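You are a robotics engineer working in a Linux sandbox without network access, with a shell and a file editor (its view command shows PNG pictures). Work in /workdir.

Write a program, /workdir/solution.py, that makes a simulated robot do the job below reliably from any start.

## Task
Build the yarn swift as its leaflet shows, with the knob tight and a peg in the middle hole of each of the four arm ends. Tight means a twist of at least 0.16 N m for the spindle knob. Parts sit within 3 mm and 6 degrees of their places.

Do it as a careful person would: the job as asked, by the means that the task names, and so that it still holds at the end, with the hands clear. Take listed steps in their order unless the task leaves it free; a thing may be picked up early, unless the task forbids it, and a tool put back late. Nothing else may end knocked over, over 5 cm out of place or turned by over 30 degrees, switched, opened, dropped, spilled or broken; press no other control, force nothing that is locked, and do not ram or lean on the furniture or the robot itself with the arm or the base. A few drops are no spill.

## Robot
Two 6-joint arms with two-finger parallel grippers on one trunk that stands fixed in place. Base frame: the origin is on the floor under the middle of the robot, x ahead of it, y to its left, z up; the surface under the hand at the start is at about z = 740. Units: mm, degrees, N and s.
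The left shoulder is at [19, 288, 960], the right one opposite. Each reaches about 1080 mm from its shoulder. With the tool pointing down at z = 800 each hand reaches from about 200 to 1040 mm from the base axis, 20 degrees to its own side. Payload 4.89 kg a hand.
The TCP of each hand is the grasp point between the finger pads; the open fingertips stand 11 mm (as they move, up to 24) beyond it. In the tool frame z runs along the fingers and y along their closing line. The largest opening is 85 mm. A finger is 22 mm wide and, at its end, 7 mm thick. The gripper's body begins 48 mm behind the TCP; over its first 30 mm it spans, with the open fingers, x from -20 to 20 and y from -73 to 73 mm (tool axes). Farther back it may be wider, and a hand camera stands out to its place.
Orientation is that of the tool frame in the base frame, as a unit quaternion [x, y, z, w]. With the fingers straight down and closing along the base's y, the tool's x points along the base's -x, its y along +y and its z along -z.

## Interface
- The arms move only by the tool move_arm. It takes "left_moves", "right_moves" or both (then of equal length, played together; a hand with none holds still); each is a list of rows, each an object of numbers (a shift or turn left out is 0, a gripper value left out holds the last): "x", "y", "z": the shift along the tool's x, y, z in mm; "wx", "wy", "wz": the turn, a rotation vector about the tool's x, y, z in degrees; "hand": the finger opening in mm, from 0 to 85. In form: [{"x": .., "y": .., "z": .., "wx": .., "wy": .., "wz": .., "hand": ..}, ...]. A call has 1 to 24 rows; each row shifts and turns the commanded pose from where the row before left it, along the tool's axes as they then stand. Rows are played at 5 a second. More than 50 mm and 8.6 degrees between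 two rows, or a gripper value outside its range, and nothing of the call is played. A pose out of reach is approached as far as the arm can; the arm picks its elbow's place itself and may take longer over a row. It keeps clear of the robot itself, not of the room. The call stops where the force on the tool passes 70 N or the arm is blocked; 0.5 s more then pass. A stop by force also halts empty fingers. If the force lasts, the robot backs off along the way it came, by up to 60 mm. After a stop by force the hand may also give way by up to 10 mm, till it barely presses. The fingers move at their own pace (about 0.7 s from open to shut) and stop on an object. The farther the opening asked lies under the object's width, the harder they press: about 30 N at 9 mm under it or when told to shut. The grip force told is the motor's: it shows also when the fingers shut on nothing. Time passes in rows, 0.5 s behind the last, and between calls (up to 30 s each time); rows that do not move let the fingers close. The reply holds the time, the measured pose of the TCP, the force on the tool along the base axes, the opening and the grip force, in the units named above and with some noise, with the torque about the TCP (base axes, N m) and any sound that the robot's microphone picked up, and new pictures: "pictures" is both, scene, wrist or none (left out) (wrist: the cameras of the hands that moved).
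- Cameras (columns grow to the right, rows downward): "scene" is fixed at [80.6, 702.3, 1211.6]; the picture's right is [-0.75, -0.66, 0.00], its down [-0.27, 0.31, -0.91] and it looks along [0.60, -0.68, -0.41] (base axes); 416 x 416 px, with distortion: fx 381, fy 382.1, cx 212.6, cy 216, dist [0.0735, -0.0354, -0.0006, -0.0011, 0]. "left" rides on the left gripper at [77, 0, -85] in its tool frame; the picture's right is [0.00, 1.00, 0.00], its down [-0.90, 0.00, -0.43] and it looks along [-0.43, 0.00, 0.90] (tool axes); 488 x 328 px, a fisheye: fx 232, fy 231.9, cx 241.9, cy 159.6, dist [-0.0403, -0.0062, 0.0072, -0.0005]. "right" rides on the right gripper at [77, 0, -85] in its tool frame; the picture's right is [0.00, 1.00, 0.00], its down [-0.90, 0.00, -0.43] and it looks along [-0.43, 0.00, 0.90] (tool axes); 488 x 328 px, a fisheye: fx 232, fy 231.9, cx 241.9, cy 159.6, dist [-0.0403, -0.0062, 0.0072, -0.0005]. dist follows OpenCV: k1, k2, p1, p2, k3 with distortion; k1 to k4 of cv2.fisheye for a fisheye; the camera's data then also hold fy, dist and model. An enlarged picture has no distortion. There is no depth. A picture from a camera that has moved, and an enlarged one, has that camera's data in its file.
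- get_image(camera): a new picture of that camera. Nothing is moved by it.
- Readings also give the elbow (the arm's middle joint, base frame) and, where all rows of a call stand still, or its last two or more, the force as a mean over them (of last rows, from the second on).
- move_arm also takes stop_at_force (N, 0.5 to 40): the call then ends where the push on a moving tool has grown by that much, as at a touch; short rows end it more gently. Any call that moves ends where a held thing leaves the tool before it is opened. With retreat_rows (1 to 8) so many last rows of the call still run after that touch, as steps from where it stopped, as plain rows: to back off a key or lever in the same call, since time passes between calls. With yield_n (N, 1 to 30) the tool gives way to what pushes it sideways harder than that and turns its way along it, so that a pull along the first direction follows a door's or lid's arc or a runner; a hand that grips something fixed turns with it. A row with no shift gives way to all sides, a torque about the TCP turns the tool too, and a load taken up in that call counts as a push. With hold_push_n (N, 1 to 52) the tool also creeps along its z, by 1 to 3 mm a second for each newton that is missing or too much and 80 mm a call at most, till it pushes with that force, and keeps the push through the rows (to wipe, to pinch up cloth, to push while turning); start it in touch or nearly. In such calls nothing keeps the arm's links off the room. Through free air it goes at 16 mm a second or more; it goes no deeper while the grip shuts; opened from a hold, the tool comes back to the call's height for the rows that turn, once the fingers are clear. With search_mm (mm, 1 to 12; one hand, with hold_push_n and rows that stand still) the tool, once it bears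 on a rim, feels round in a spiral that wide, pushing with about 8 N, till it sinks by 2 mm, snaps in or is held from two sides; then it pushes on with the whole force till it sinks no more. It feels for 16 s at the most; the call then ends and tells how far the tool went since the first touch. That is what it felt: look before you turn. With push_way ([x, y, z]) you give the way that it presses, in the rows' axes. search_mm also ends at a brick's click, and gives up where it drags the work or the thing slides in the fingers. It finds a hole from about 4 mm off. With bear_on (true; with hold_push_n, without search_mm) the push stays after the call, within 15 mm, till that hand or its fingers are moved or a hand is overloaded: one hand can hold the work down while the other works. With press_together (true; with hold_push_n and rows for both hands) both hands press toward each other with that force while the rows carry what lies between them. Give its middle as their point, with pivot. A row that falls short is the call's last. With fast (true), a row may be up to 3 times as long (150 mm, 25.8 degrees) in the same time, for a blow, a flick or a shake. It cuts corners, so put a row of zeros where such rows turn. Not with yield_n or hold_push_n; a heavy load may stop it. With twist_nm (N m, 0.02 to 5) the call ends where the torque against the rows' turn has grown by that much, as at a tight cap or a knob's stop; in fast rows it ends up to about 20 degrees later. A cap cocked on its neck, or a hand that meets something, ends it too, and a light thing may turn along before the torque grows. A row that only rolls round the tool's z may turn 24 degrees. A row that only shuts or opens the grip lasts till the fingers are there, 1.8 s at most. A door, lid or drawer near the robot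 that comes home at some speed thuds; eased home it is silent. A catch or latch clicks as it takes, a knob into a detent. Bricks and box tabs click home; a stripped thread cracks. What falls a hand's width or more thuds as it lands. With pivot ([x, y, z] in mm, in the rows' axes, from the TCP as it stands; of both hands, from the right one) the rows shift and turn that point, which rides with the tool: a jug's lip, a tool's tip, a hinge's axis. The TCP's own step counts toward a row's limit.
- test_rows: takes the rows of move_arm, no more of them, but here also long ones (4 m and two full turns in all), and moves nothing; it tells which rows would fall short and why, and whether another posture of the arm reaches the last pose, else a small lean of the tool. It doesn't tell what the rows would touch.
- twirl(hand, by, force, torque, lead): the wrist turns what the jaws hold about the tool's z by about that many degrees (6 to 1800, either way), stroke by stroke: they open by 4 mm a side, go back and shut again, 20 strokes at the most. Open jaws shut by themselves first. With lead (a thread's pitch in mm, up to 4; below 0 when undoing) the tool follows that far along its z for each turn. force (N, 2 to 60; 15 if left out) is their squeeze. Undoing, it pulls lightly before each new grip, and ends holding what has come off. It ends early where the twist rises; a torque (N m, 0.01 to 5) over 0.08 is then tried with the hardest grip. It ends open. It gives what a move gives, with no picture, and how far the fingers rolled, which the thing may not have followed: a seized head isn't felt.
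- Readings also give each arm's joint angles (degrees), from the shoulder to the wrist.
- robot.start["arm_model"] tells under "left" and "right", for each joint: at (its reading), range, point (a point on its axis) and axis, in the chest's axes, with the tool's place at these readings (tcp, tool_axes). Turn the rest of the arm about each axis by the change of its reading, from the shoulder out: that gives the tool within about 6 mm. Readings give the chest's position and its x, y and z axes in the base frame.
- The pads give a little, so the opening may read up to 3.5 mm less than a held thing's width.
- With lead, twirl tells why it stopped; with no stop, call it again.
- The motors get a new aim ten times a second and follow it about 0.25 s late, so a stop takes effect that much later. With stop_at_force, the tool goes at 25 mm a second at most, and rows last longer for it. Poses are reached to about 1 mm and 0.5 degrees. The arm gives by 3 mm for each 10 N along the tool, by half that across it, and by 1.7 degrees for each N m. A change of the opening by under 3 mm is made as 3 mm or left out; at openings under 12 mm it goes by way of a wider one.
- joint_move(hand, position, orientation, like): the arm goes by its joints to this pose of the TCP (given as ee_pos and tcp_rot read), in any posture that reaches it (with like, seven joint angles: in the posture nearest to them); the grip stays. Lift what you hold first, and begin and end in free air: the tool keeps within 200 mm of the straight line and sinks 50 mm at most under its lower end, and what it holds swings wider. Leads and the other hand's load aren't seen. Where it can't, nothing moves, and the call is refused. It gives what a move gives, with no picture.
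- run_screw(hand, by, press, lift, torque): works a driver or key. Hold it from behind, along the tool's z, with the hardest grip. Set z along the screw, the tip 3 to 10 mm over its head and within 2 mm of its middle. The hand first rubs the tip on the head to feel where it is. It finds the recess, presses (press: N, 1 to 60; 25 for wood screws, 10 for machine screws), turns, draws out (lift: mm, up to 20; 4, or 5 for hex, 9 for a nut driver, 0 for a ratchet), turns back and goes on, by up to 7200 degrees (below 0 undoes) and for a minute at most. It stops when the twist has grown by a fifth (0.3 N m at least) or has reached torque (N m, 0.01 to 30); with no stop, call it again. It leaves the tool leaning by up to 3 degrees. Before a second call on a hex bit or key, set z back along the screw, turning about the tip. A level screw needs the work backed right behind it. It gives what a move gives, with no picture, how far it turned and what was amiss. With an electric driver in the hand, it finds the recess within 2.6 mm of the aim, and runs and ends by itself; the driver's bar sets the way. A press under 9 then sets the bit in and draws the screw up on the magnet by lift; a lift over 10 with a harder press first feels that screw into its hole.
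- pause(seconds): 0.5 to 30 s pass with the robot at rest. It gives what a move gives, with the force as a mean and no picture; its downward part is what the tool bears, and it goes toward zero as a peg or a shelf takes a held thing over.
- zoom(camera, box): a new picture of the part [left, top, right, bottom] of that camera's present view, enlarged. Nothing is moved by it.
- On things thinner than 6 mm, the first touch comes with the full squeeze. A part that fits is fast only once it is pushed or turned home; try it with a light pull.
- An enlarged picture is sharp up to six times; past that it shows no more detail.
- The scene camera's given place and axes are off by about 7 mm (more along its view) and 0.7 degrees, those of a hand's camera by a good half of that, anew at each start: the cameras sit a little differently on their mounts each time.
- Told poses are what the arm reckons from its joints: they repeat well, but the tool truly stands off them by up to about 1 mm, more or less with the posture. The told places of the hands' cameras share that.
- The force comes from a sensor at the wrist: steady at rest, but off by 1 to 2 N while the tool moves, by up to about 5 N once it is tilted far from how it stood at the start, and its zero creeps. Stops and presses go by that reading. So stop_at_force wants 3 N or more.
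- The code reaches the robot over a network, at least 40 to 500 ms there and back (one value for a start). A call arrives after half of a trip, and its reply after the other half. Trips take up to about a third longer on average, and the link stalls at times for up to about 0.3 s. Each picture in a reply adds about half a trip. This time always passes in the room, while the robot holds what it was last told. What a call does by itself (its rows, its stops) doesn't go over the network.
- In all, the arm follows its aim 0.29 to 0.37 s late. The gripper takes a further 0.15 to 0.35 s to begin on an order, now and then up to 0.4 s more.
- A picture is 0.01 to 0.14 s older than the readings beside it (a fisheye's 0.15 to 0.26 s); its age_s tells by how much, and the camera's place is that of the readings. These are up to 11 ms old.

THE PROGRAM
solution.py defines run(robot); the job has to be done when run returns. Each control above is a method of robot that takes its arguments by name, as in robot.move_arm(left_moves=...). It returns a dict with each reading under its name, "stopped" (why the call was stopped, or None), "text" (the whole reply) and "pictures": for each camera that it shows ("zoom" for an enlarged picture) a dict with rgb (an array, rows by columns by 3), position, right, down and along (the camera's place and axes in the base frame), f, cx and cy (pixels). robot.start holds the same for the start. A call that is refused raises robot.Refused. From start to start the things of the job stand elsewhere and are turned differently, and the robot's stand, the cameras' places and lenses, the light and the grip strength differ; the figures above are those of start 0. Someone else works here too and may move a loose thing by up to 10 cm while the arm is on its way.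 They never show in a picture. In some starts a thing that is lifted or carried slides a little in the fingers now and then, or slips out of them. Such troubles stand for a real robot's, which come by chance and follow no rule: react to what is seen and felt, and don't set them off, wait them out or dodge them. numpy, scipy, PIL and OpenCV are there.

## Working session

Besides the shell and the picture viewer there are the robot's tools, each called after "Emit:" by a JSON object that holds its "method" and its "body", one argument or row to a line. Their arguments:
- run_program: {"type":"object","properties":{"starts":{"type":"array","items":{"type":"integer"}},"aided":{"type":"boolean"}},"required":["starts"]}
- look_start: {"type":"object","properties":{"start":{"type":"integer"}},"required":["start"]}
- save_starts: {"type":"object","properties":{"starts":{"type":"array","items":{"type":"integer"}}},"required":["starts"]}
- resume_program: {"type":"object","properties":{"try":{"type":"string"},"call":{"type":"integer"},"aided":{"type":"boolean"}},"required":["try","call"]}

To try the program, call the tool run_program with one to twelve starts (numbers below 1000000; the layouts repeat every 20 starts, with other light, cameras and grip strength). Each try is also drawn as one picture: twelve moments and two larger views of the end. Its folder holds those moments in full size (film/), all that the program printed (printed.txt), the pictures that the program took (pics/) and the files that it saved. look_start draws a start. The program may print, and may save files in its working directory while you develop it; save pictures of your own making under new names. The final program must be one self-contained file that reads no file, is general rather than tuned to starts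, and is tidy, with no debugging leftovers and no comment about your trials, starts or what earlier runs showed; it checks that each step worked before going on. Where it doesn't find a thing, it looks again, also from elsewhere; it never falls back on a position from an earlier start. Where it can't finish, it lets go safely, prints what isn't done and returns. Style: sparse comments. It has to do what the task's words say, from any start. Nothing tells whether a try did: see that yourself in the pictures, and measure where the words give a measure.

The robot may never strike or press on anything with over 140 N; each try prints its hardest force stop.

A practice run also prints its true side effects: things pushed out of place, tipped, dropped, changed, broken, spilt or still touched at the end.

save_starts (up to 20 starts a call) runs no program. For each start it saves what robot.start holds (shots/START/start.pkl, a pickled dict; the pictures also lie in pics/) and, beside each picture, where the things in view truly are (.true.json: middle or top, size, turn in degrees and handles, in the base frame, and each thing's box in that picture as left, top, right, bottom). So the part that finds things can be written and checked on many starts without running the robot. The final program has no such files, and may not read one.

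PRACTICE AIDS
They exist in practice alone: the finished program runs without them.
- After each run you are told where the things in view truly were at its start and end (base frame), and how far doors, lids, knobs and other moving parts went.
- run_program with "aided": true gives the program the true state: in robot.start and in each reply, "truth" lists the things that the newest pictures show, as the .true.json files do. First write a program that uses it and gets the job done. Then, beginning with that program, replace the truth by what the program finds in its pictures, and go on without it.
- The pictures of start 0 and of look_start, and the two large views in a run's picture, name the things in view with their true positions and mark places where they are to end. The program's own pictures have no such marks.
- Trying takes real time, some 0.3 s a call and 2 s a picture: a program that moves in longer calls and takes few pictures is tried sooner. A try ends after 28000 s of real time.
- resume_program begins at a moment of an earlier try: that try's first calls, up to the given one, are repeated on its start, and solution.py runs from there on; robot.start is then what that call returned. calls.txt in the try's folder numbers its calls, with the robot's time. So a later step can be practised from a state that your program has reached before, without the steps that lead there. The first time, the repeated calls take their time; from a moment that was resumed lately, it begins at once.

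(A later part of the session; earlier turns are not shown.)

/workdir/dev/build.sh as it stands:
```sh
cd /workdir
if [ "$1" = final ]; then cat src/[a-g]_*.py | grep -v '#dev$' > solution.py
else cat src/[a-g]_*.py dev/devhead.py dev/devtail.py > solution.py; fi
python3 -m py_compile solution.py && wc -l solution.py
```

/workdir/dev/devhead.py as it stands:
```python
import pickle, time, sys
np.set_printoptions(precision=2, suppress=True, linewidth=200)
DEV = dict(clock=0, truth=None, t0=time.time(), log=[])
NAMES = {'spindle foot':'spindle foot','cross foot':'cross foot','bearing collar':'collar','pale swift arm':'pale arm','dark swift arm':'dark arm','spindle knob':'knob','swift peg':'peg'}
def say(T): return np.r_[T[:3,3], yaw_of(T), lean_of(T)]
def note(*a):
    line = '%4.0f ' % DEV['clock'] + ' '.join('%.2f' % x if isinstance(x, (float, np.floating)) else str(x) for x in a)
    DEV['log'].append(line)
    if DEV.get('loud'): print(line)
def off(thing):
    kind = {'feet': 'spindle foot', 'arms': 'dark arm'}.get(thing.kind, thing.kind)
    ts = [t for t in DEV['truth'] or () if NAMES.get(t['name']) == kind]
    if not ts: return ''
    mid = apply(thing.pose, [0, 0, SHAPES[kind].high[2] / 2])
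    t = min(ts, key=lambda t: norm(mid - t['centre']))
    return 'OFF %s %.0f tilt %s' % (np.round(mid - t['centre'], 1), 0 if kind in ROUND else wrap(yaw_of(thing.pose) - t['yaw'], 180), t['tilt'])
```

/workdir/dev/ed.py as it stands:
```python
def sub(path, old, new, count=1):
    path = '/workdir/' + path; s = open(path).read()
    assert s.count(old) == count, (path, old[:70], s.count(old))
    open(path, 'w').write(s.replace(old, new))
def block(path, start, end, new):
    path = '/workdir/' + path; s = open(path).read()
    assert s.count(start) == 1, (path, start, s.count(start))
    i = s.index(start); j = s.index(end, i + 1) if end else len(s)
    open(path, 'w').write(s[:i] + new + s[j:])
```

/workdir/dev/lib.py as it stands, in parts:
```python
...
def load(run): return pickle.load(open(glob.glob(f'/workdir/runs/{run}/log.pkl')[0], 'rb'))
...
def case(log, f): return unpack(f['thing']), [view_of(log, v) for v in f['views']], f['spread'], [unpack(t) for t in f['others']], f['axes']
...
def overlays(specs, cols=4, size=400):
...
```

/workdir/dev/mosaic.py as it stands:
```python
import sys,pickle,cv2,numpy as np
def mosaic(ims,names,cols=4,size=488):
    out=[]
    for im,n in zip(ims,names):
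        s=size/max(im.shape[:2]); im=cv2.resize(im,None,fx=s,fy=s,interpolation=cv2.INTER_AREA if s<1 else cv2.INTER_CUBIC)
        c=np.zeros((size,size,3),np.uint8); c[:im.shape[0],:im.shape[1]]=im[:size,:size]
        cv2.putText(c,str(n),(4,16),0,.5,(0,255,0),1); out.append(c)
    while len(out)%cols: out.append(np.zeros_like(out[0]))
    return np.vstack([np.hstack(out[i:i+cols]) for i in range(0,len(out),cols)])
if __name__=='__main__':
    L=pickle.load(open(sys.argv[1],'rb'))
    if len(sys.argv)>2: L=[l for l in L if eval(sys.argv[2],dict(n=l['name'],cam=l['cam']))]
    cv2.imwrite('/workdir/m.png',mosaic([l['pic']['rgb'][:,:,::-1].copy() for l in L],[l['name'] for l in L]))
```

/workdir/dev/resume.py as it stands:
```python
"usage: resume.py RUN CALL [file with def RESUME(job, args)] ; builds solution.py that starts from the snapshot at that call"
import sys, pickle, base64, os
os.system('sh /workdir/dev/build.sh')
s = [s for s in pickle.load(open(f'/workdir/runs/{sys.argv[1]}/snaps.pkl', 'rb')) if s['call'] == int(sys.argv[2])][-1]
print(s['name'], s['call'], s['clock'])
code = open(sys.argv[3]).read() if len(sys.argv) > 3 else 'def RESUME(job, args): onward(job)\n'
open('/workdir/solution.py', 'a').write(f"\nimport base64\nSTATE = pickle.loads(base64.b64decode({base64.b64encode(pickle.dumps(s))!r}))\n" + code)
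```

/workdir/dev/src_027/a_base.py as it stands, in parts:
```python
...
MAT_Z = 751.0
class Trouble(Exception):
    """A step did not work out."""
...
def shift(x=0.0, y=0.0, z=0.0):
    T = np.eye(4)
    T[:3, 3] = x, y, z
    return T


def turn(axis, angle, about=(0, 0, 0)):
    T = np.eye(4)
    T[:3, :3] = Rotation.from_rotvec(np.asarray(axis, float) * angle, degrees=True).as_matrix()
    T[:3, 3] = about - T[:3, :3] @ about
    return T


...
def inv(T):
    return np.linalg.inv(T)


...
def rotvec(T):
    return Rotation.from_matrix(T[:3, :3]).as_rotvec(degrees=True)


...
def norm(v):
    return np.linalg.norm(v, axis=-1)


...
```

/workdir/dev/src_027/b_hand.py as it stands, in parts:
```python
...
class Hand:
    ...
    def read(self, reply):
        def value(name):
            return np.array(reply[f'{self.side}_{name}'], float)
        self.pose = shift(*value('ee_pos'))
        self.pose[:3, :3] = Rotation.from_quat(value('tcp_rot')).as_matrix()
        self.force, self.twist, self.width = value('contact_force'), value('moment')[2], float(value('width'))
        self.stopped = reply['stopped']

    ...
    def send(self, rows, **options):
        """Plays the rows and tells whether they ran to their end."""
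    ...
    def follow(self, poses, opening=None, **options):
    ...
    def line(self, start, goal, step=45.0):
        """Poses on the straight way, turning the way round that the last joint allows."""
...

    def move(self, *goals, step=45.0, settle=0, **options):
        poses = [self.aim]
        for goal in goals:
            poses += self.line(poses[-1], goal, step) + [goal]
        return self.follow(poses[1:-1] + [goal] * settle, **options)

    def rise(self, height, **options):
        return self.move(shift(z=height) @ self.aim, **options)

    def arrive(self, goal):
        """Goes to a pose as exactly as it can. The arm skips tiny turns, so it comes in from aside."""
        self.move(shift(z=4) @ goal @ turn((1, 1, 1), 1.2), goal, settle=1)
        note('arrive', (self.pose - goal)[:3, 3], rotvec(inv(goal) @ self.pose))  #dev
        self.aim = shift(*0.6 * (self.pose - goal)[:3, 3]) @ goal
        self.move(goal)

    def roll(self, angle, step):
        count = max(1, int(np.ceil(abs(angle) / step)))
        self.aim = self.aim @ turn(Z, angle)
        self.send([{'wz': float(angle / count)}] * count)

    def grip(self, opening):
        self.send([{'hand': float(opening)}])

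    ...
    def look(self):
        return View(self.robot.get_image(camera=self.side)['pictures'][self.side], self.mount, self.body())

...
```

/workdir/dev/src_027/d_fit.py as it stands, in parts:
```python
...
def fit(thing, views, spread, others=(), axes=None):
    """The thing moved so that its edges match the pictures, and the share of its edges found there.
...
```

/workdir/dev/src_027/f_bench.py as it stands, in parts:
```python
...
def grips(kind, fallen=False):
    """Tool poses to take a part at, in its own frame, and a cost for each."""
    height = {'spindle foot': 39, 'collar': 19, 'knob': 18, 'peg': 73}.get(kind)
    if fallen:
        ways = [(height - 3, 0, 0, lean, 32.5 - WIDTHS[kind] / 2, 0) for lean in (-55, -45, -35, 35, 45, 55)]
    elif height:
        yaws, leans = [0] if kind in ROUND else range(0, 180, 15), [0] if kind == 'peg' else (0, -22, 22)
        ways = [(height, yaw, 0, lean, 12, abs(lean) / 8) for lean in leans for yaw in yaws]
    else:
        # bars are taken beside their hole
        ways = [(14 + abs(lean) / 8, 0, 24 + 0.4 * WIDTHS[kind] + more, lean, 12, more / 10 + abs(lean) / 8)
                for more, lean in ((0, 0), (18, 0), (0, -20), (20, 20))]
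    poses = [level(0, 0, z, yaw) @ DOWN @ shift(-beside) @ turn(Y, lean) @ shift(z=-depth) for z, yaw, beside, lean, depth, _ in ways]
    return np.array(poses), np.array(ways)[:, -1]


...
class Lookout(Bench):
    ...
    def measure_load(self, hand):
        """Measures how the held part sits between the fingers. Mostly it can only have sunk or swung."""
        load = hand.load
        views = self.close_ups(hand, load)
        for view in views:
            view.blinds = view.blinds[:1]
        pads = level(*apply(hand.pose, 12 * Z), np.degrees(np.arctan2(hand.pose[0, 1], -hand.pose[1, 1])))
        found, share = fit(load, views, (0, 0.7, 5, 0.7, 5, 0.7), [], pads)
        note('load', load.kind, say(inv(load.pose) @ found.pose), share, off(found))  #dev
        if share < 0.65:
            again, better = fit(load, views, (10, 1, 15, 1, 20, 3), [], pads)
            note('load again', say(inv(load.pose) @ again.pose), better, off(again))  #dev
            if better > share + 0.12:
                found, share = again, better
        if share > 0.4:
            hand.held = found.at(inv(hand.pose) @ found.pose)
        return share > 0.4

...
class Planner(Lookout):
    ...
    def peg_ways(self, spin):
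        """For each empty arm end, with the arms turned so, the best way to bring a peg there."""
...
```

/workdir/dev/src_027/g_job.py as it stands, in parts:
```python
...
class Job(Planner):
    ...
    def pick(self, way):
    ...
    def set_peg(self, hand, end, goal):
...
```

```bash
cd /workdir && sed -n '166,176p' runs/027_start13/calls.txt | cut -c1-420; echo; tail -32 runs/027_start1/notes.txt | cut -c1-150; grep -h "peg push\|load peg\|peg level" runs/027_start{0,8,13}/notes.txt | cut -c1-130
```

```text
166 249.3 s zoom
167 249.4 s zoom
168 252.6 s move_arm
169 252.7 s zoom
170 252.8 s zoom
171 255.5 s move_arm
172 257.3 s move_arm
173 258.7 s move_arm
174 262.1 s move_arm
175 264.4 s move_arm
176 268.0 s move_arm

 586 see peg [0.57 0.25 0.   0.   0.  ] 0.90 OFF [0.8 1.1 0.5] 0 tilt 0
 589 see peg [-0.58 -0.2   0.    0.    0.  ] 0.91 OFF [0.5 0.5 0.5] 0 tilt 0
 594 gripped peg right 14.50 [-0.4  0.   0.1]
 595 -- set_peg  call 418
 602 see pale arm [ 1.36 -0.17 -0.11 -0.29  0.56] 0.93 OFF [ 0.2 -0.  -0.1] 0 tilt 0
 602 load peg [-0.19  0.6  -0.15  0.03  0.32] 0.87 OFF [0.4 0.1 0.2] 0 tilt 0
 604 arrive [-0.71  0.26 -3.54] [-0.04  0.12 -0.  ]
 609 peg touch [  0.62   0.   -13.45] 13.55 [0.1 0.4 1.4] True
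 616 peg push 14 14.29 [ -1.34  -0.39 -27.63] [-0.6  0.2  4.1] True
 618 peg level [-0.1  0.  -0.2]
 618 load peg [-0.24 -0.4  -0.   -0.01  0.23] 0.73 OFF [ 0.6  0.4 -0.6] 0 tilt 0
 622 sees peg 0.95
 622 -- turn_arms  call 435
 630 see arms [-0.72 -0.52 -0.64  0.13  1.74] 0.96 OFF [-0.2  0.1 -0.6] 0 tilt 2
 630 see feet [-0.28 -0.18  0.08 -0.1   0.  ] 0.96 OFF [-0.3  0.3  0.1] 0 tilt 0
 636 gripped pale arm left 30.00 [0.1 0.6 0.4]
 649 see arms [ 1.06 -0.67 -0.41  0.56  1.56] 0.93 OFF [-1.4  0.4 -0.4] 1 tilt 2
 649 see feet [ 0.14  0.17 -0.05  0.02  0.  ] 0.73 OFF [-1.3  0.2 -0. ] 0 tilt 0
 649 -- pick peg call 447
 659 see peg [0.19 0.02 0.   0.   0.  ] 0.95 OFF [1.2 0.5 0.5] 0 tilt 0
 662 see peg [-0.02  0.19  0.   -0.    0.  ] 0.91 OFF [1.1 0.7 0.5] 0 tilt 0
 666 gripped peg right 14.50 [-0.3  0.6  0.2]
 668 -- set_peg  call 456
 672 see dark arm [-1.74  1.91  0.03 -0.57  1.09] 0.88 OFF [ 1.3 -0.2  0. ] 0 tilt 2
 672 load peg [ 0.05 -1.08 -0.3  -0.02  0.26] 0.85 OFF [ 0.8  0.7 -0. ] 0 tilt 0
 675 arrive [ 0.03 -0.59 -1.08] [0.07 0.27 0.36]
 680 peg touch [  0.27  -0.43 -17.4 ] 14.61 [ 0.1 -0.5  1.5] True
 686 peg push 14 11.66 [ -1.29  -0.27 -27.4 ] [-0.6 -1.1  2.8] True
 690 peg push 22 21.80 [ -3.    -0.47 -38.95] [-1.2 -1.2  6.9] True
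 694 peg level [ 1.7  0.9 -1. ]
 694 load peg [2.88 0.37 1.   0.   2.32] 0.65 OFF [ 0.4  1.  -6.3] 0 tilt 0
 697 sees peg 0.98
 640 load peg [-0.25 -0.63  0.43  0.    0.65] 0.88 OFF [0.4 0.9 0.4] 0 tilt 0
 653 peg push 14 14.37 [ -2.06   0.5  -27.71] [-0.7 -1.   5.7] True
 656 peg level [0.9 1.  0. ]
 656 load peg [-0.67  0.94  0.31  0.    0.57] 0.58 OFF [ 0.8  1.4 -0.8] 0 tilt 1
 676 load peg [ 0.3  -0.28  0.59 -0.    0.26] 0.74 OFF [0.6 1.  0.1] 0 tilt 1
 690 peg push 14 13.92 [ -1.96   1.15 -27.71] [ 0.8 -1.6  5.3] True
 692 peg level [ 0.3 -0.7  0.5]
 692 load peg [0.   0.42 0.18 0.   0.1 ] 0.71 OFF [0.8 1.2 0.2] 0 tilt 0
 713 load peg [ 0.09 -0.91  0.21 -0.01  0.18] 0.86 OFF [0.3 0.7 0.3] 0 tilt 1
 728 peg push 14 14.17 [ -2.63   0.47 -34.62] [-0.1  0.1  5.7] True
 730 peg level [-0.3  0.3  0.4]
 730 load peg [-0.17  0.05 -0.06  0.    0.16] 0.76 OFF [ 0.6  0.9 -0.3] 0 tilt 1
 783 load peg [-0.36 -0.89  0.15 -0.01  0.53] 0.90 OFF [ 0.6  1.6 -0.6] 0 tilt 0
 796 peg push 14 13.93 [ -0.45   1.26 -27.64] [-0.1 -0.7  6.6] True
 799 peg level [-0.1 -0.3 -0.1]
 799 load peg [-0.09 -0.14  0.71 -0.    0.07] 0.72 OFF [1.  0.8 0.5] 0 tilt 1
 532 load peg [ 0.   -0.79  0.09 -0.01  0.34] 0.88 OFF [0.2 0.5 0.1] 0 tilt 0
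 545 peg push 14 14.37 [ -2.26   0.33 -28.88] [ 0.2 -0.3  5.4] True
 548 peg level [ 2.3  1.8 -0.1]
 548 load peg [-0.03  0.08  0.46  0.    0.1 ] 0.74 OFF [-0.1  0.4  0.3] 0 tilt 0
 568 load peg [0.07 0.18 0.41 0.01 0.24] 0.70 OFF [ 0.8 -0.6  0.2] 0 tilt 0
 581 peg push 14 13.16 [ -0.99  -1.64 -26.25] [-0.1  0.2  4.1] True
 583 peg level [0.3 0.  0.3]
 583 load peg [-0.51  0.08  0.11 -0.    0.58] 0.61 OFF [ 0.5 -0.2  0.3] 0 tilt 0
 603 load peg [ 0.24 -0.87  0.53 -0.    0.57] 0.82 OFF [0.2 0.1 0.5] 0 tilt 1
 616 peg push 14 12.76 [ -1.43  -0.05 -25.85] [ 0.2 -0.4  4.3] True
 618 peg level [-0.1 -0.1 -0.2]
 618 load peg [-0.17 -0.28 -0.19  0.    0.15] 0.61 OFF [-0.1 -0.1 -0.1] 0 tilt 0
 666 load peg [-0.19  0.47  0.58  0.01  0.3 ] 0.83 OFF [-0.6  0.3 -0.2] 0 tilt 0
 680 peg push 14 14.31 [ -1.26  -1.06 -31.93] [-0.3 -1.4  5.2] True
 683 peg level [-0.2 -1.  -0.1]
 683 load peg [ 0.32 -0.44  0.53 -0.01  0.27] 0.67 OFF [0.4 0.5 0.5] 0 tilt 0
 584 load peg [0.65 0.17 0.7  0.   0.51] 0.81 OFF [-0.4  0.6 -0. ] 0 tilt 0
 598 peg push 14 19.43 [ -1.49   0.33 -34.43] [0.3 0.4 9.6] False
 602 peg level [-0.3 -0.5 -0.4]
 602 load peg [0.95 0.07 5.22 0.   0.78] 0.62 OFF [-0.9  0.6 -0.4] 0 tilt 0
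 621 load peg [ 0.52 -0.74  0.26 -0.01  0.47] 0.94 OFF [-0.1  0.3  0. ] 0 tilt 0
 636 peg push 14 15.08 [ -2.8   -0.67 -36.95] [ 0.  -0.4  4.8] True
 639 peg level [-0.4 -0.4 -0.2]
 639 load peg [-0.51  0.65  1.02  0.01  0.4 ] 0.76 OFF [-0.   0.4 -0. ] 0 tilt 0
 660 load peg [-0.24  0.4   0.08  0.    0.32] 0.88 OFF [ 0.4  0.6 -0.3] 0 tilt 0
 674 peg push 14 19.00 [ -1.69   2.15 -34.4 ] [ 0.9 -2.3 10. ] False
 678 peg level [-1.1  0.4 -1.2]
 678 load peg [0.92 0.59 5.38 0.   0.8 ] 0.75 OFF [ 0.5  0.6 -0.9] 0 tilt 1
 700 load peg [ 0.32 -0.44  0.4   0.    0.43] 0.88 OFF [0.1 0.1 0.5] 0 tilt 0
 714 peg push 14 17.39 [ -2.2   -0.02 -32.62] [-2.2  1.2 10.4] False
 717 peg level [ 0.2 -1.1 -1. ]
 717 load peg [0.63 0.14 4.94 0.   0.59] 0.72 OFF [-0.1 -0.   0.8] 0 tilt 0
```

```bash
cd /workdir && python3 -c "
import json
for t in json.load(open('shots/13/pics/000_scene.true.json'))['things']:
    if 'board' in t['name']: print(t)
"; grep -n "put dark\|pick dark\|site" runs/027_start13/notes.txt; cat > /tmp/v.py <<'EOF'
exec(open('/workdir/dev/lib.py').read())
overlays([('027_start13', 'dark arm', 249), ('027_start13', 'dark arm', 253), ('027_start13', 'dark arm', 283), ('027_start1', 'peg', 694)], 4, 330)
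log = load('027_start1')
for f in log['fits']:
    if abs(f['clock'] - 694) < .8:
        t, vs, sp, o, ax = case(log, f); DEV['truth'] = f['truth']
        for sp in ((0, .7, 5, .7, 5, .7), (0, .7, 14, .7, 5, .7), (0,.7,14,.7,2,0)):
            a = fit(t, vs, sp, o, ax); print(sp, a[1], say(inv(t.pose) @ a[0].pose), off(a[0]))
EOF
timeout 200 python3 /tmp/v.py
```

```text
{'name': 'swift board', 'centre': [602.0, -39.0, 753.0], 'size': [820.0, 340.0, 27.0], 'yaw': -91.0, 'tilt': 0, 'foot_top_z': [740.0, 767.0], 'box': [116, 204, 404, 362]}
19:  60 site [  0.  20.   0. 125.   0.] 28.24
20:  60 -- pick dark arm call 49
25:  89 put dark arm [-0.03 -0.2   0.06 -0.11  0.3 ] [0.1 0.  0.9]
74: 240 -- pick dark arm call 162
89: 268 -- pick dark arm call 188
126: 410 turning site [-15.  20.   0.] 28.03 576.16
(0, 0.7, 5, 0.7, 5, 0.7) 0.6829268292682927 [2.38 0.37 1.85 0.   1.91] OFF [ 0.3  1.  -5.5] 0 tilt 0
(0, 0.7, 14, 0.7, 5, 0.7) 0.7058823529411765 [-0.92 -0.01  7.11  0.01  0.78] OFF [-0.1  0.4 -0.2] 0 tilt 0
(0, 0.7, 14, 0.7, 2, 0) 0.696969696969697 [-0.9  -0.01  7.1   0.    0.76] OFF [-0.1  0.4 -0.2] 0 tilt 0
```

View /workdir/m.png

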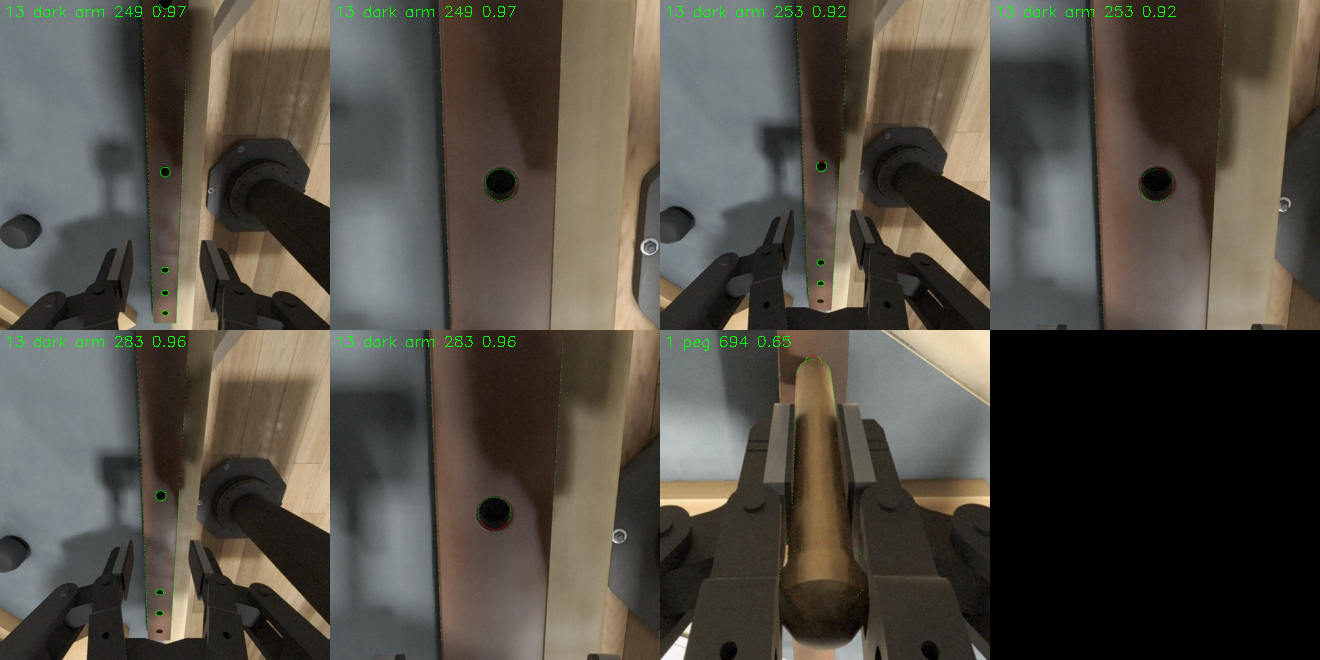

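```bash
cd /workdir && cat > solution.py <<'EOF'
def run(robot):
    def p(t, r): print(t, r['right_ee_pos'], r['right_tcp_rot'], r['right_contact_force'], r['right_width'], r['stopped'])
    p('start', robot.start)
    p('pause', robot.pause(seconds=.5))
    r = robot.move_arm(right_moves=[{'hand': 18.0}]); p('grip', r); print(r['text'][:600])
EOF
```

```text
(no output)
```

Emit:
{"method": "resume_program", "body": {
  "try": "027_start13",
  "call": 171
}}

```text
start 13: the program ran to its end; ended at 258 s after 2 calls; force stops 0; side effects: sw high is still touched; picture: runs/028_start13/film.png
truly, at the start (base frame, mm): spindle foot middle [716.0, 84.0, 790.0], turned -98.0 degrees; cross foot middle [642.0, 215.0, 760.0], turned -91.0 degrees; bearing collar middle [585.0, 277.0, 766.0], turned -85.0 degrees; pale swift arm middle [470.0, 154.0, 759.0], turned -91.0 degrees; dark swift arm middle [523.0, -232.0, 759.0], turned -91.0 degrees; swift peg middle [616.0, -314.0, 810.0], turned -91.0 degrees; swift peg middle [615.0, -374.0, 810.0], turned -91.0 degrees; swift peg middle [676.0, -315.0, 810.0], turned -91.0 degrees; swift peg middle [675.0, -375.0, 810.0], turned -91.0 degrees; spindle knob middle [587.0, -218.0, 764.0], turned 13.0 degrees; swift board middle [602.0, -39.0, 753.0], turned -91.0 degrees; swift leaflet middle [916.0, 130.0, 873.0], turned -89.0 degrees; yellow baby jumper middle [922.0, -309.0, 769.0], its own corners (two of the hem, then the upper outer ends) [[881.0, -238.0, 746.0], [988.0, -420.0, 749.0], [973.0, -280.0, 748.0], [965.0, -281.0, 745.0]], the middle of its top edge [959.0, -252.0, 759.0], 21% lying open; finishing basket middle [925.0, -325.0, 780.0], turned -90.0 degrees
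truly, at the end (base frame, mm): spindle foot middle [598.0, -20.0, 790.0], turned -55.0 degrees; cross foot middle [598.0, -20.0, 760.0], turned 35.0 degrees; bearing collar middle [598.0, -20.0, 784.0], turned -109.0 degrees; pale swift arm middle [598.0, -20.0, 807.0], turned -56.0 degrees; dark swift arm middle [438.0, -277.0, 761.0], turned -91.0 degrees; swift peg middle [617.0, -314.0, 810.0], turned -91.0 degrees; swift peg middle [616.0, -374.0, 810.0], turned -91.0 degrees; swift peg middle [677.0, -315.0, 810.0], turned -91.0 degrees; swift peg middle [676.0, -375.0, 810.0], turned -91.0 degrees; spindle knob middle [588.0, -218.0, 764.0], turned 13.0 degrees; swift board middle [602.0, -39.0, 753.0], turned -91.0 degrees
start [438.4, -240.3, 775.1] [-0.702, 0.712, -0.001, -0.001] [-0.1, -0.2, 0.0] 44.4 None
pause [438.4, -240.2, 775.2] [-0.702, 0.712, -0.001, -0.001] [0.0, -0.2, -0.3] 44.4 None
grip [438.4, -240.3, 774.7] [-0.702, 0.712, 0.0, 0.0] [0.0, -0.2, -0.1] 30.0 None
clock: 258.2
left_ee_pos: [458.2, 393.1, 1022.5]
left_tcp_rot: [0.01, 1.0, 0.003, 0.002]
left_contact_force: [0.0, -0.4, 0.1]
left_mean force: [0.06, -0.5, 0.02]
left_moment: [0.06, -0.01, 0.01]
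left_width: 44.4
left_gripper_force: 0.0
left_joint angles: [-15.6, -13.8, 0.0, 119.9, 106.3, 90.2, -16.7]
left_elbow: [-35.9, 386.0, 1372.9]
right_ee_pos: [438.4, -240.3, 774.7]
right_tcp_rot: [-0.702, 0.712, 0.0, 0.0]
right_contact_force: [0.0, -0.2, -0.1]
right_mean force: [-0.18, -0.18, 0.08]
right_moment: [0.05, 0.0, 0.03]
right_width: 30.0
right_gripper_force: 21.0
right_joint angles: [6.7, 16.6,
```

```bash
cd /workdir && python3 - <<'EOF'
exec(open('/workdir/dev/ed.py').read())
block('src/b_hand.py', "    def move(self, *goals", "    def roll(self", '''    def move(self, *goals, step=45.0, settle=0, **options):
        """Goes through the goals. Once settled, it allows for where the arm really stands."""
        poses = [self.aim]
        for goal in goals:
            poses += self.line(poses[-1], goal, step) + [goal]
        done = self.follow(poses[1:-1] + [goal] * settle, **options)
        if settle:
            note('  lands', (self.pose - self.aim)[:3, 3]) if norm((self.pose - self.aim)[:3, 3]) > 2 else None  #dev
            self.aim = shift(*0.6 * (self.pose - self.aim)[:3, 3]) @ self.aim
        return done

    def rise(self, height, **options):
        return self.move(shift(z=height) @ self.aim, **options)

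    def arrive(self, goal):
        """Goes to a pose as exactly as it can. The arm skips tiny turns, so it comes in from aside."""
        self.move(shift(z=4) @ goal @ turn((1, 1, 1), 1.2), goal, settle=1)
        note('arrive', (self.pose - goal)[:3, 3], rotvec(inv(goal) @ self.pose))  #dev
        self.move(goal)

''')
sub('src/f_bench.py', "ways = [(14 + abs(lean) / 8, 0,", "ways = [(16 + abs(lean) / 8, 0,")
sub('src/f_bench.py', "found, share = fit(load, views, (0, 0.7, 5, 0.7, 5, 0.7), [], pads)", "found, share = fit(load, views, (0, 0.7, 14 if load.kind == 'peg' else 5, 0.7, 5, 0.7), [], pads)")
EOF
grep -n "set_peg " runs/027_start13/notes.txt
cat > dev/exp_force.py <<'EOF'
def press_peg(self, hand, mouth):
    hand.rise(MAT_Z + 41 - hand.load.place[2], step=1.5, stop_at_force=3)
    def tell(t): print(t, 'depth %.1f' % (MAT_Z + 64 - hand.load.place[2]), 'F', hand.force, 'true', off(hand.load)[4:])
    tell('touch')
    hand.move(turn(mouth[:3, 1], 5.5, hand.load.place + 2 * Z) @ hand.aim, step=2)
    tell('lean')
    for k in range(11):
        hand.move(shift(*-2.2 * hand.load.pose[:3, 2]) @ hand.aim); hand.send([{'z': 0.0}] * 2)
        tell('step')
    return 14
Job.press_peg = press_peg
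def RESUME(job, args):
    job.set_peg(*args)
    ways = job.peg_ways(job.spin); end = min(ways, key=lambda e: ways[e].cost); job.pick(ways[end]); job.set_peg(ways[end].hand, end, ways[end].goal)
EOF
python3 dev/resume.py 027_start13 $(grep -m1 "set_peg " runs/027_start13/notes.txt | awk '{print $NF}') dev/exp_force.py
```

```text
148: 578 -- set_peg  call 409
162: 617 -- set_peg  call 433
175: 654 -- set_peg  call 457
188: 694 -- set_peg  call 481
1517 solution.py
set_peg 409 577.8
```

Emit:
{"method": "resume_program", "body": {
  "try": "027_start13",
  "call": 409
}}

```text
start 13: the program ran to its end; ended at 630 s after 45 calls; force stops 1, the hardest at 70 N; side effects: sw peg2 is still touched; picture: runs/029_start13/film.png
truly, at the start (base frame, mm): spindle foot middle [716.0, 84.0, 790.0], turned -98.0 degrees; cross foot middle [642.0, 215.0, 760.0], turned -91.0 degrees; bearing collar middle [585.0, 277.0, 766.0], turned -85.0 degrees; pale swift arm middle [470.0, 154.0, 759.0], turned -91.0 degrees; dark swift arm middle [523.0, -232.0, 759.0], turned -91.0 degrees; swift peg middle [616.0, -314.0, 810.0], turned -91.0 degrees; swift peg middle [615.0, -374.0, 810.0], turned -91.0 degrees; swift peg middle [676.0, -315.0, 810.0], turned -91.0 degrees; swift peg middle [675.0, -375.0, 810.0], turned -91.0 degrees; spindle knob middle [587.0, -218.0, 764.0], turned 13.0 degrees; swift board middle [602.0, -39.0, 753.0], turned -91.0 degrees; swift leaflet middle [916.0, 130.0, 873.0], turned -89.0 degrees; yellow baby jumper middle [922.0, -309.0, 769.0], its own corners (two of the hem, then the upper outer ends) [[881.0, -238.0, 746.0], [988.0, -420.0, 749.0], [973.0, -280.0, 748.0], [965.0, -281.0, 745.0]], the middle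 of its top edge [959.0, -252.0, 759.0], 21% lying open; finishing basket middle [925.0, -325.0, 780.0], turned -90.0 degrees
truly, at the end (base frame, mm): spindle foot middle [593.0, -9.0, 800.0], turned -61.0 degrees; cross foot middle [596.0, -8.0, 770.0], turned 29.0 degrees; bearing collar middle [594.0, -8.0, 794.0], turned -115.0 degrees; pale swift arm middle [592.0, -10.0, 817.0], turned -59.0 degrees; dark swift arm middle [592.0, -10.0, 818.0], turned -149.0 degrees; swift peg middle [617.0, -314.0, 810.0], turned -91.0 degrees; swift peg middle [709.0, 60.0, 894.0], turned -10.0 degrees; swift peg middle [677.0, -315.0, 810.0], turned -91.0 degrees; swift peg middle [676.0, -375.0, 810.0], turned -91.0 degrees; spindle knob middle [590.0, -11.0, 839.0], turned 38.0 degrees; swift board middle [602.0, -39.0, 753.0], turned -91.0 degrees; swift leaflet middle [916.0, 130.0, 873.0], turned -89.0 degrees
touch depth 14.4 F [-0.8 -0.4  1.6] true 
lean depth 14.5 F [ 0.2 -0.4  1.3] true 
step depth 15.7 F [-0.5 -0.2  3.1] true 
step depth 16.8 F [-0.9 -0.3  4.6] true 
step depth 18.2 F [-0.4  0.   5.5] true 
step depth 20.3 F [-0.3 -0.1  7. ] true 
step depth 21.7 F [-0.6  0.   8.3] true 
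step depth 23.0 F [ 0.1 -0.3  8.7] true 
step depth 24.5 F [-0.3  0.2  9.4] true 
step depth 27.0 F [0.2 0.4 9.1] true 
step depth 28.9 F [ 0.8  0.7 10.2] true 
step depth 29.7 F [ 0.6  0.5 12.4] true 
step depth 33.5 F [0.8 0.8 9.5] true 
, in RESUME
    job.set_peg(*args)
    ~~~~~~~~~~~^^^^^^^
  File "solution.py", line 1493, in new
    return old(self, *a)
  File "solution.py", line 1340, in set_peg
    mouth = self.find_hole(hand, end, shift(z=TENON + 20) @ self.hole(end) @ facing @ inv(hand.held.pose))
  File "solution.py", line 1320, in find_hole
    found = self.inspect(arm, views, (4, 4, 0.5, tip, tip, 5), [t for t in self.things() if t.kind != arm.kind])
  File "solution.py", line 899, in inspect
    raise Trouble(f'the {thing.kind} is not where it should be')
<run_path>.Trouble: the dark arm is not where it should be

clock 629 real 678
```

```bash
cd /workdir && cat > dev/exp_force.py <<'EOF'
def press_peg(self, hand, mouth):
    hand.rise(MAT_Z + 41 - hand.load.place[2], step=1.5, stop_at_force=3)
    held = hand.held
    def tell(t):
        hand.robot.get_image(camera='scene') if t != 'step' else None
        print(t, 'depth %.1f' % (MAT_Z + 64 - (hand.pose @ held.pose)[2, 3]), 'F', hand.force, 'w', hand.width, bool(hand.stopped))
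    hand.move(turn(mouth[:3, 1], 5.5, hand.load.place + 2 * Z) @ hand.aim, step=2)
    hand.move(hand.aim @ shift(z=20), step=2); tell('push')
    for k in range(12):
        hand.move(hand.aim @ shift(z=4), step=2); hand.send([{'z': 0.0}] * 2)
        tell('step')
        if hand.force[2] > 27: break
    hand.look(); tell('end')
    hand.held = None
    hand.move(hand.aim @ shift(z=-14), step=2); tell('relax')
    hand.grip(24); tell('open'); hand.look()
    for k in range(12):
        hand.move(hand.aim @ shift(z=3), step=2); hand.send([{'z': 0.0}] * 2)
        tell('step')
        if hand.force[2] > 27: break
    hand.look(); tell('end')
    hand.grip(34); hand.move(hand.aim @ shift(z=-110), step=10)
    raise Trouble('done')
Job.press_peg = press_peg
def RESUME(job, args):
    try: job.set_peg(*args)
    except Trouble as t: print(t)
EOF
python3 dev/resume.py 027_start13 409 dev/exp_force.py
```

```text
1517 solution.py
set_peg 409 577.8
```

Emit:
{"method": "resume_program", "body": {
  "try": "027_start13",
  "call": 409
}}

```text
start 13: the program ran to its end; ended at 645 s after 55 calls; force stops 0; side effects: none; picture: runs/030_start13/film.png
truly, at the start (base frame, mm): spindle foot middle [716.0, 84.0, 790.0], turned -98.0 degrees; cross foot middle [642.0, 215.0, 760.0], turned -91.0 degrees; bearing collar middle [585.0, 277.0, 766.0], turned -85.0 degrees; pale swift arm middle [470.0, 154.0, 759.0], turned -91.0 degrees; dark swift arm middle [523.0, -232.0, 759.0], turned -91.0 degrees; swift peg middle [616.0, -314.0, 810.0], turned -91.0 degrees; swift peg middle [615.0, -374.0, 810.0], turned -91.0 degrees; swift peg middle [676.0, -315.0, 810.0], turned -91.0 degrees; swift peg middle [675.0, -375.0, 810.0], turned -91.0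 degrees; spindle knob middle [587.0, -218.0, 764.0], turned 13.0 degrees; swift board middle [602.0, -39.0, 753.0], turned -91.0 degrees; swift leaflet middle [916.0, 130.0, 873.0], turned -89.0 degrees; yellow baby jumper middle [922.0, -309.0, 769.0], its own corners (two of the hem, then the upper outer ends) [[881.0, -238.0, 746.0], [988.0, -420.0, 749.0], [973.0, -280.0, 748.0], [965.0, -281.0, 745.0]], the middle of its top edge [959.0, -252.0, 759.0], 21% lying open; finishing basket middle [925.0, -325.0, 780.0], turned -90.0 degrees
truly, at the end (base frame, mm): spindle foot middle [585.0, -19.0, 790.0], turned -60.0 degrees; cross foot middle [585.0, -19.0, 760.0], turned 30.0 degrees; bearing collar middle [585.0, -19.0, 784.0], turned -115.0 degrees; pale swift arm middle [585.0, -20.0, 807.0], turned -57.0 degrees; dark swift arm middle [585.0, -19.0, 807.0], turned -147.0 degrees; swift peg middle [617.0, -314.0, 810.0], turned -91.0 degrees; swift peg middle [708.0, 61.0, 852.0], turned -12.0 degrees; swift peg middle [677.0, -315.0, 810.0], turned -91.0 degrees; swift peg middle [676.0, -375.0, 810.0], turned -91.0 degrees; spindle knob middle [585.0, -19.0, 830.0], turned 39.0 degrees; swift leaflet middle [916.0, 130.0, 873.0], turned -89.0 degrees; swift board middle [602.0, -39.0, 753.0], turned -91.0 degrees
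push depth 29.7 F [ 0.1  0.5 10.4] w 15.1 False
step depth 34.3 F [0.7 0.6 9.6] w 14.4 False
step depth 37.6 F [ 1.   0.7 10. ] w 14.4 False
step depth 40.9 F [ 0.6  0.6 10.8] w 14.4 False
step depth 42.1 F [ 0.9  0.3 16.4] w 14.4 False
step depth 43.0 F [ 1.3  1.1 21.3] w 14.4 False
step depth 44.0 F [ 1.7  1.2 26.8] w 14.4 False
step depth 44.9 F [ 2.   1.7 32.4] w 14.4 False
end depth 44.9 F [ 2.   1.7 32.4] w 14.4 False
relax depth 41.7 F [ 0.3  0.  12.8] w 14.4 False
open depth 39.2 F [-0.5  0.1 -0.1] w 23.6 False
step depth 47.2 F [0.3 0.7 7. ] w 23.6 False
step depth 48.2 F [ 1.2  1.1 10. ] w 23.6 False
step depth 49.1 F [ 1.7  1.5 13.4] w 23.6 False
step depth 50.2 F [ 2.1  1.8 17.2] w 23.6 False
step depth 51.1 F [ 2.7  2.  20.9] w 23.6 False
step depth 51.5 F [ 3.9  2.7 24.4] w 23.6 False
step depth 52.7 F [ 4.4  2.8 28.9] w 23.6 False
end depth 52.7 F [ 4.4  2.8 28.9] w 23.6 False
done
clock 645 real 160
```

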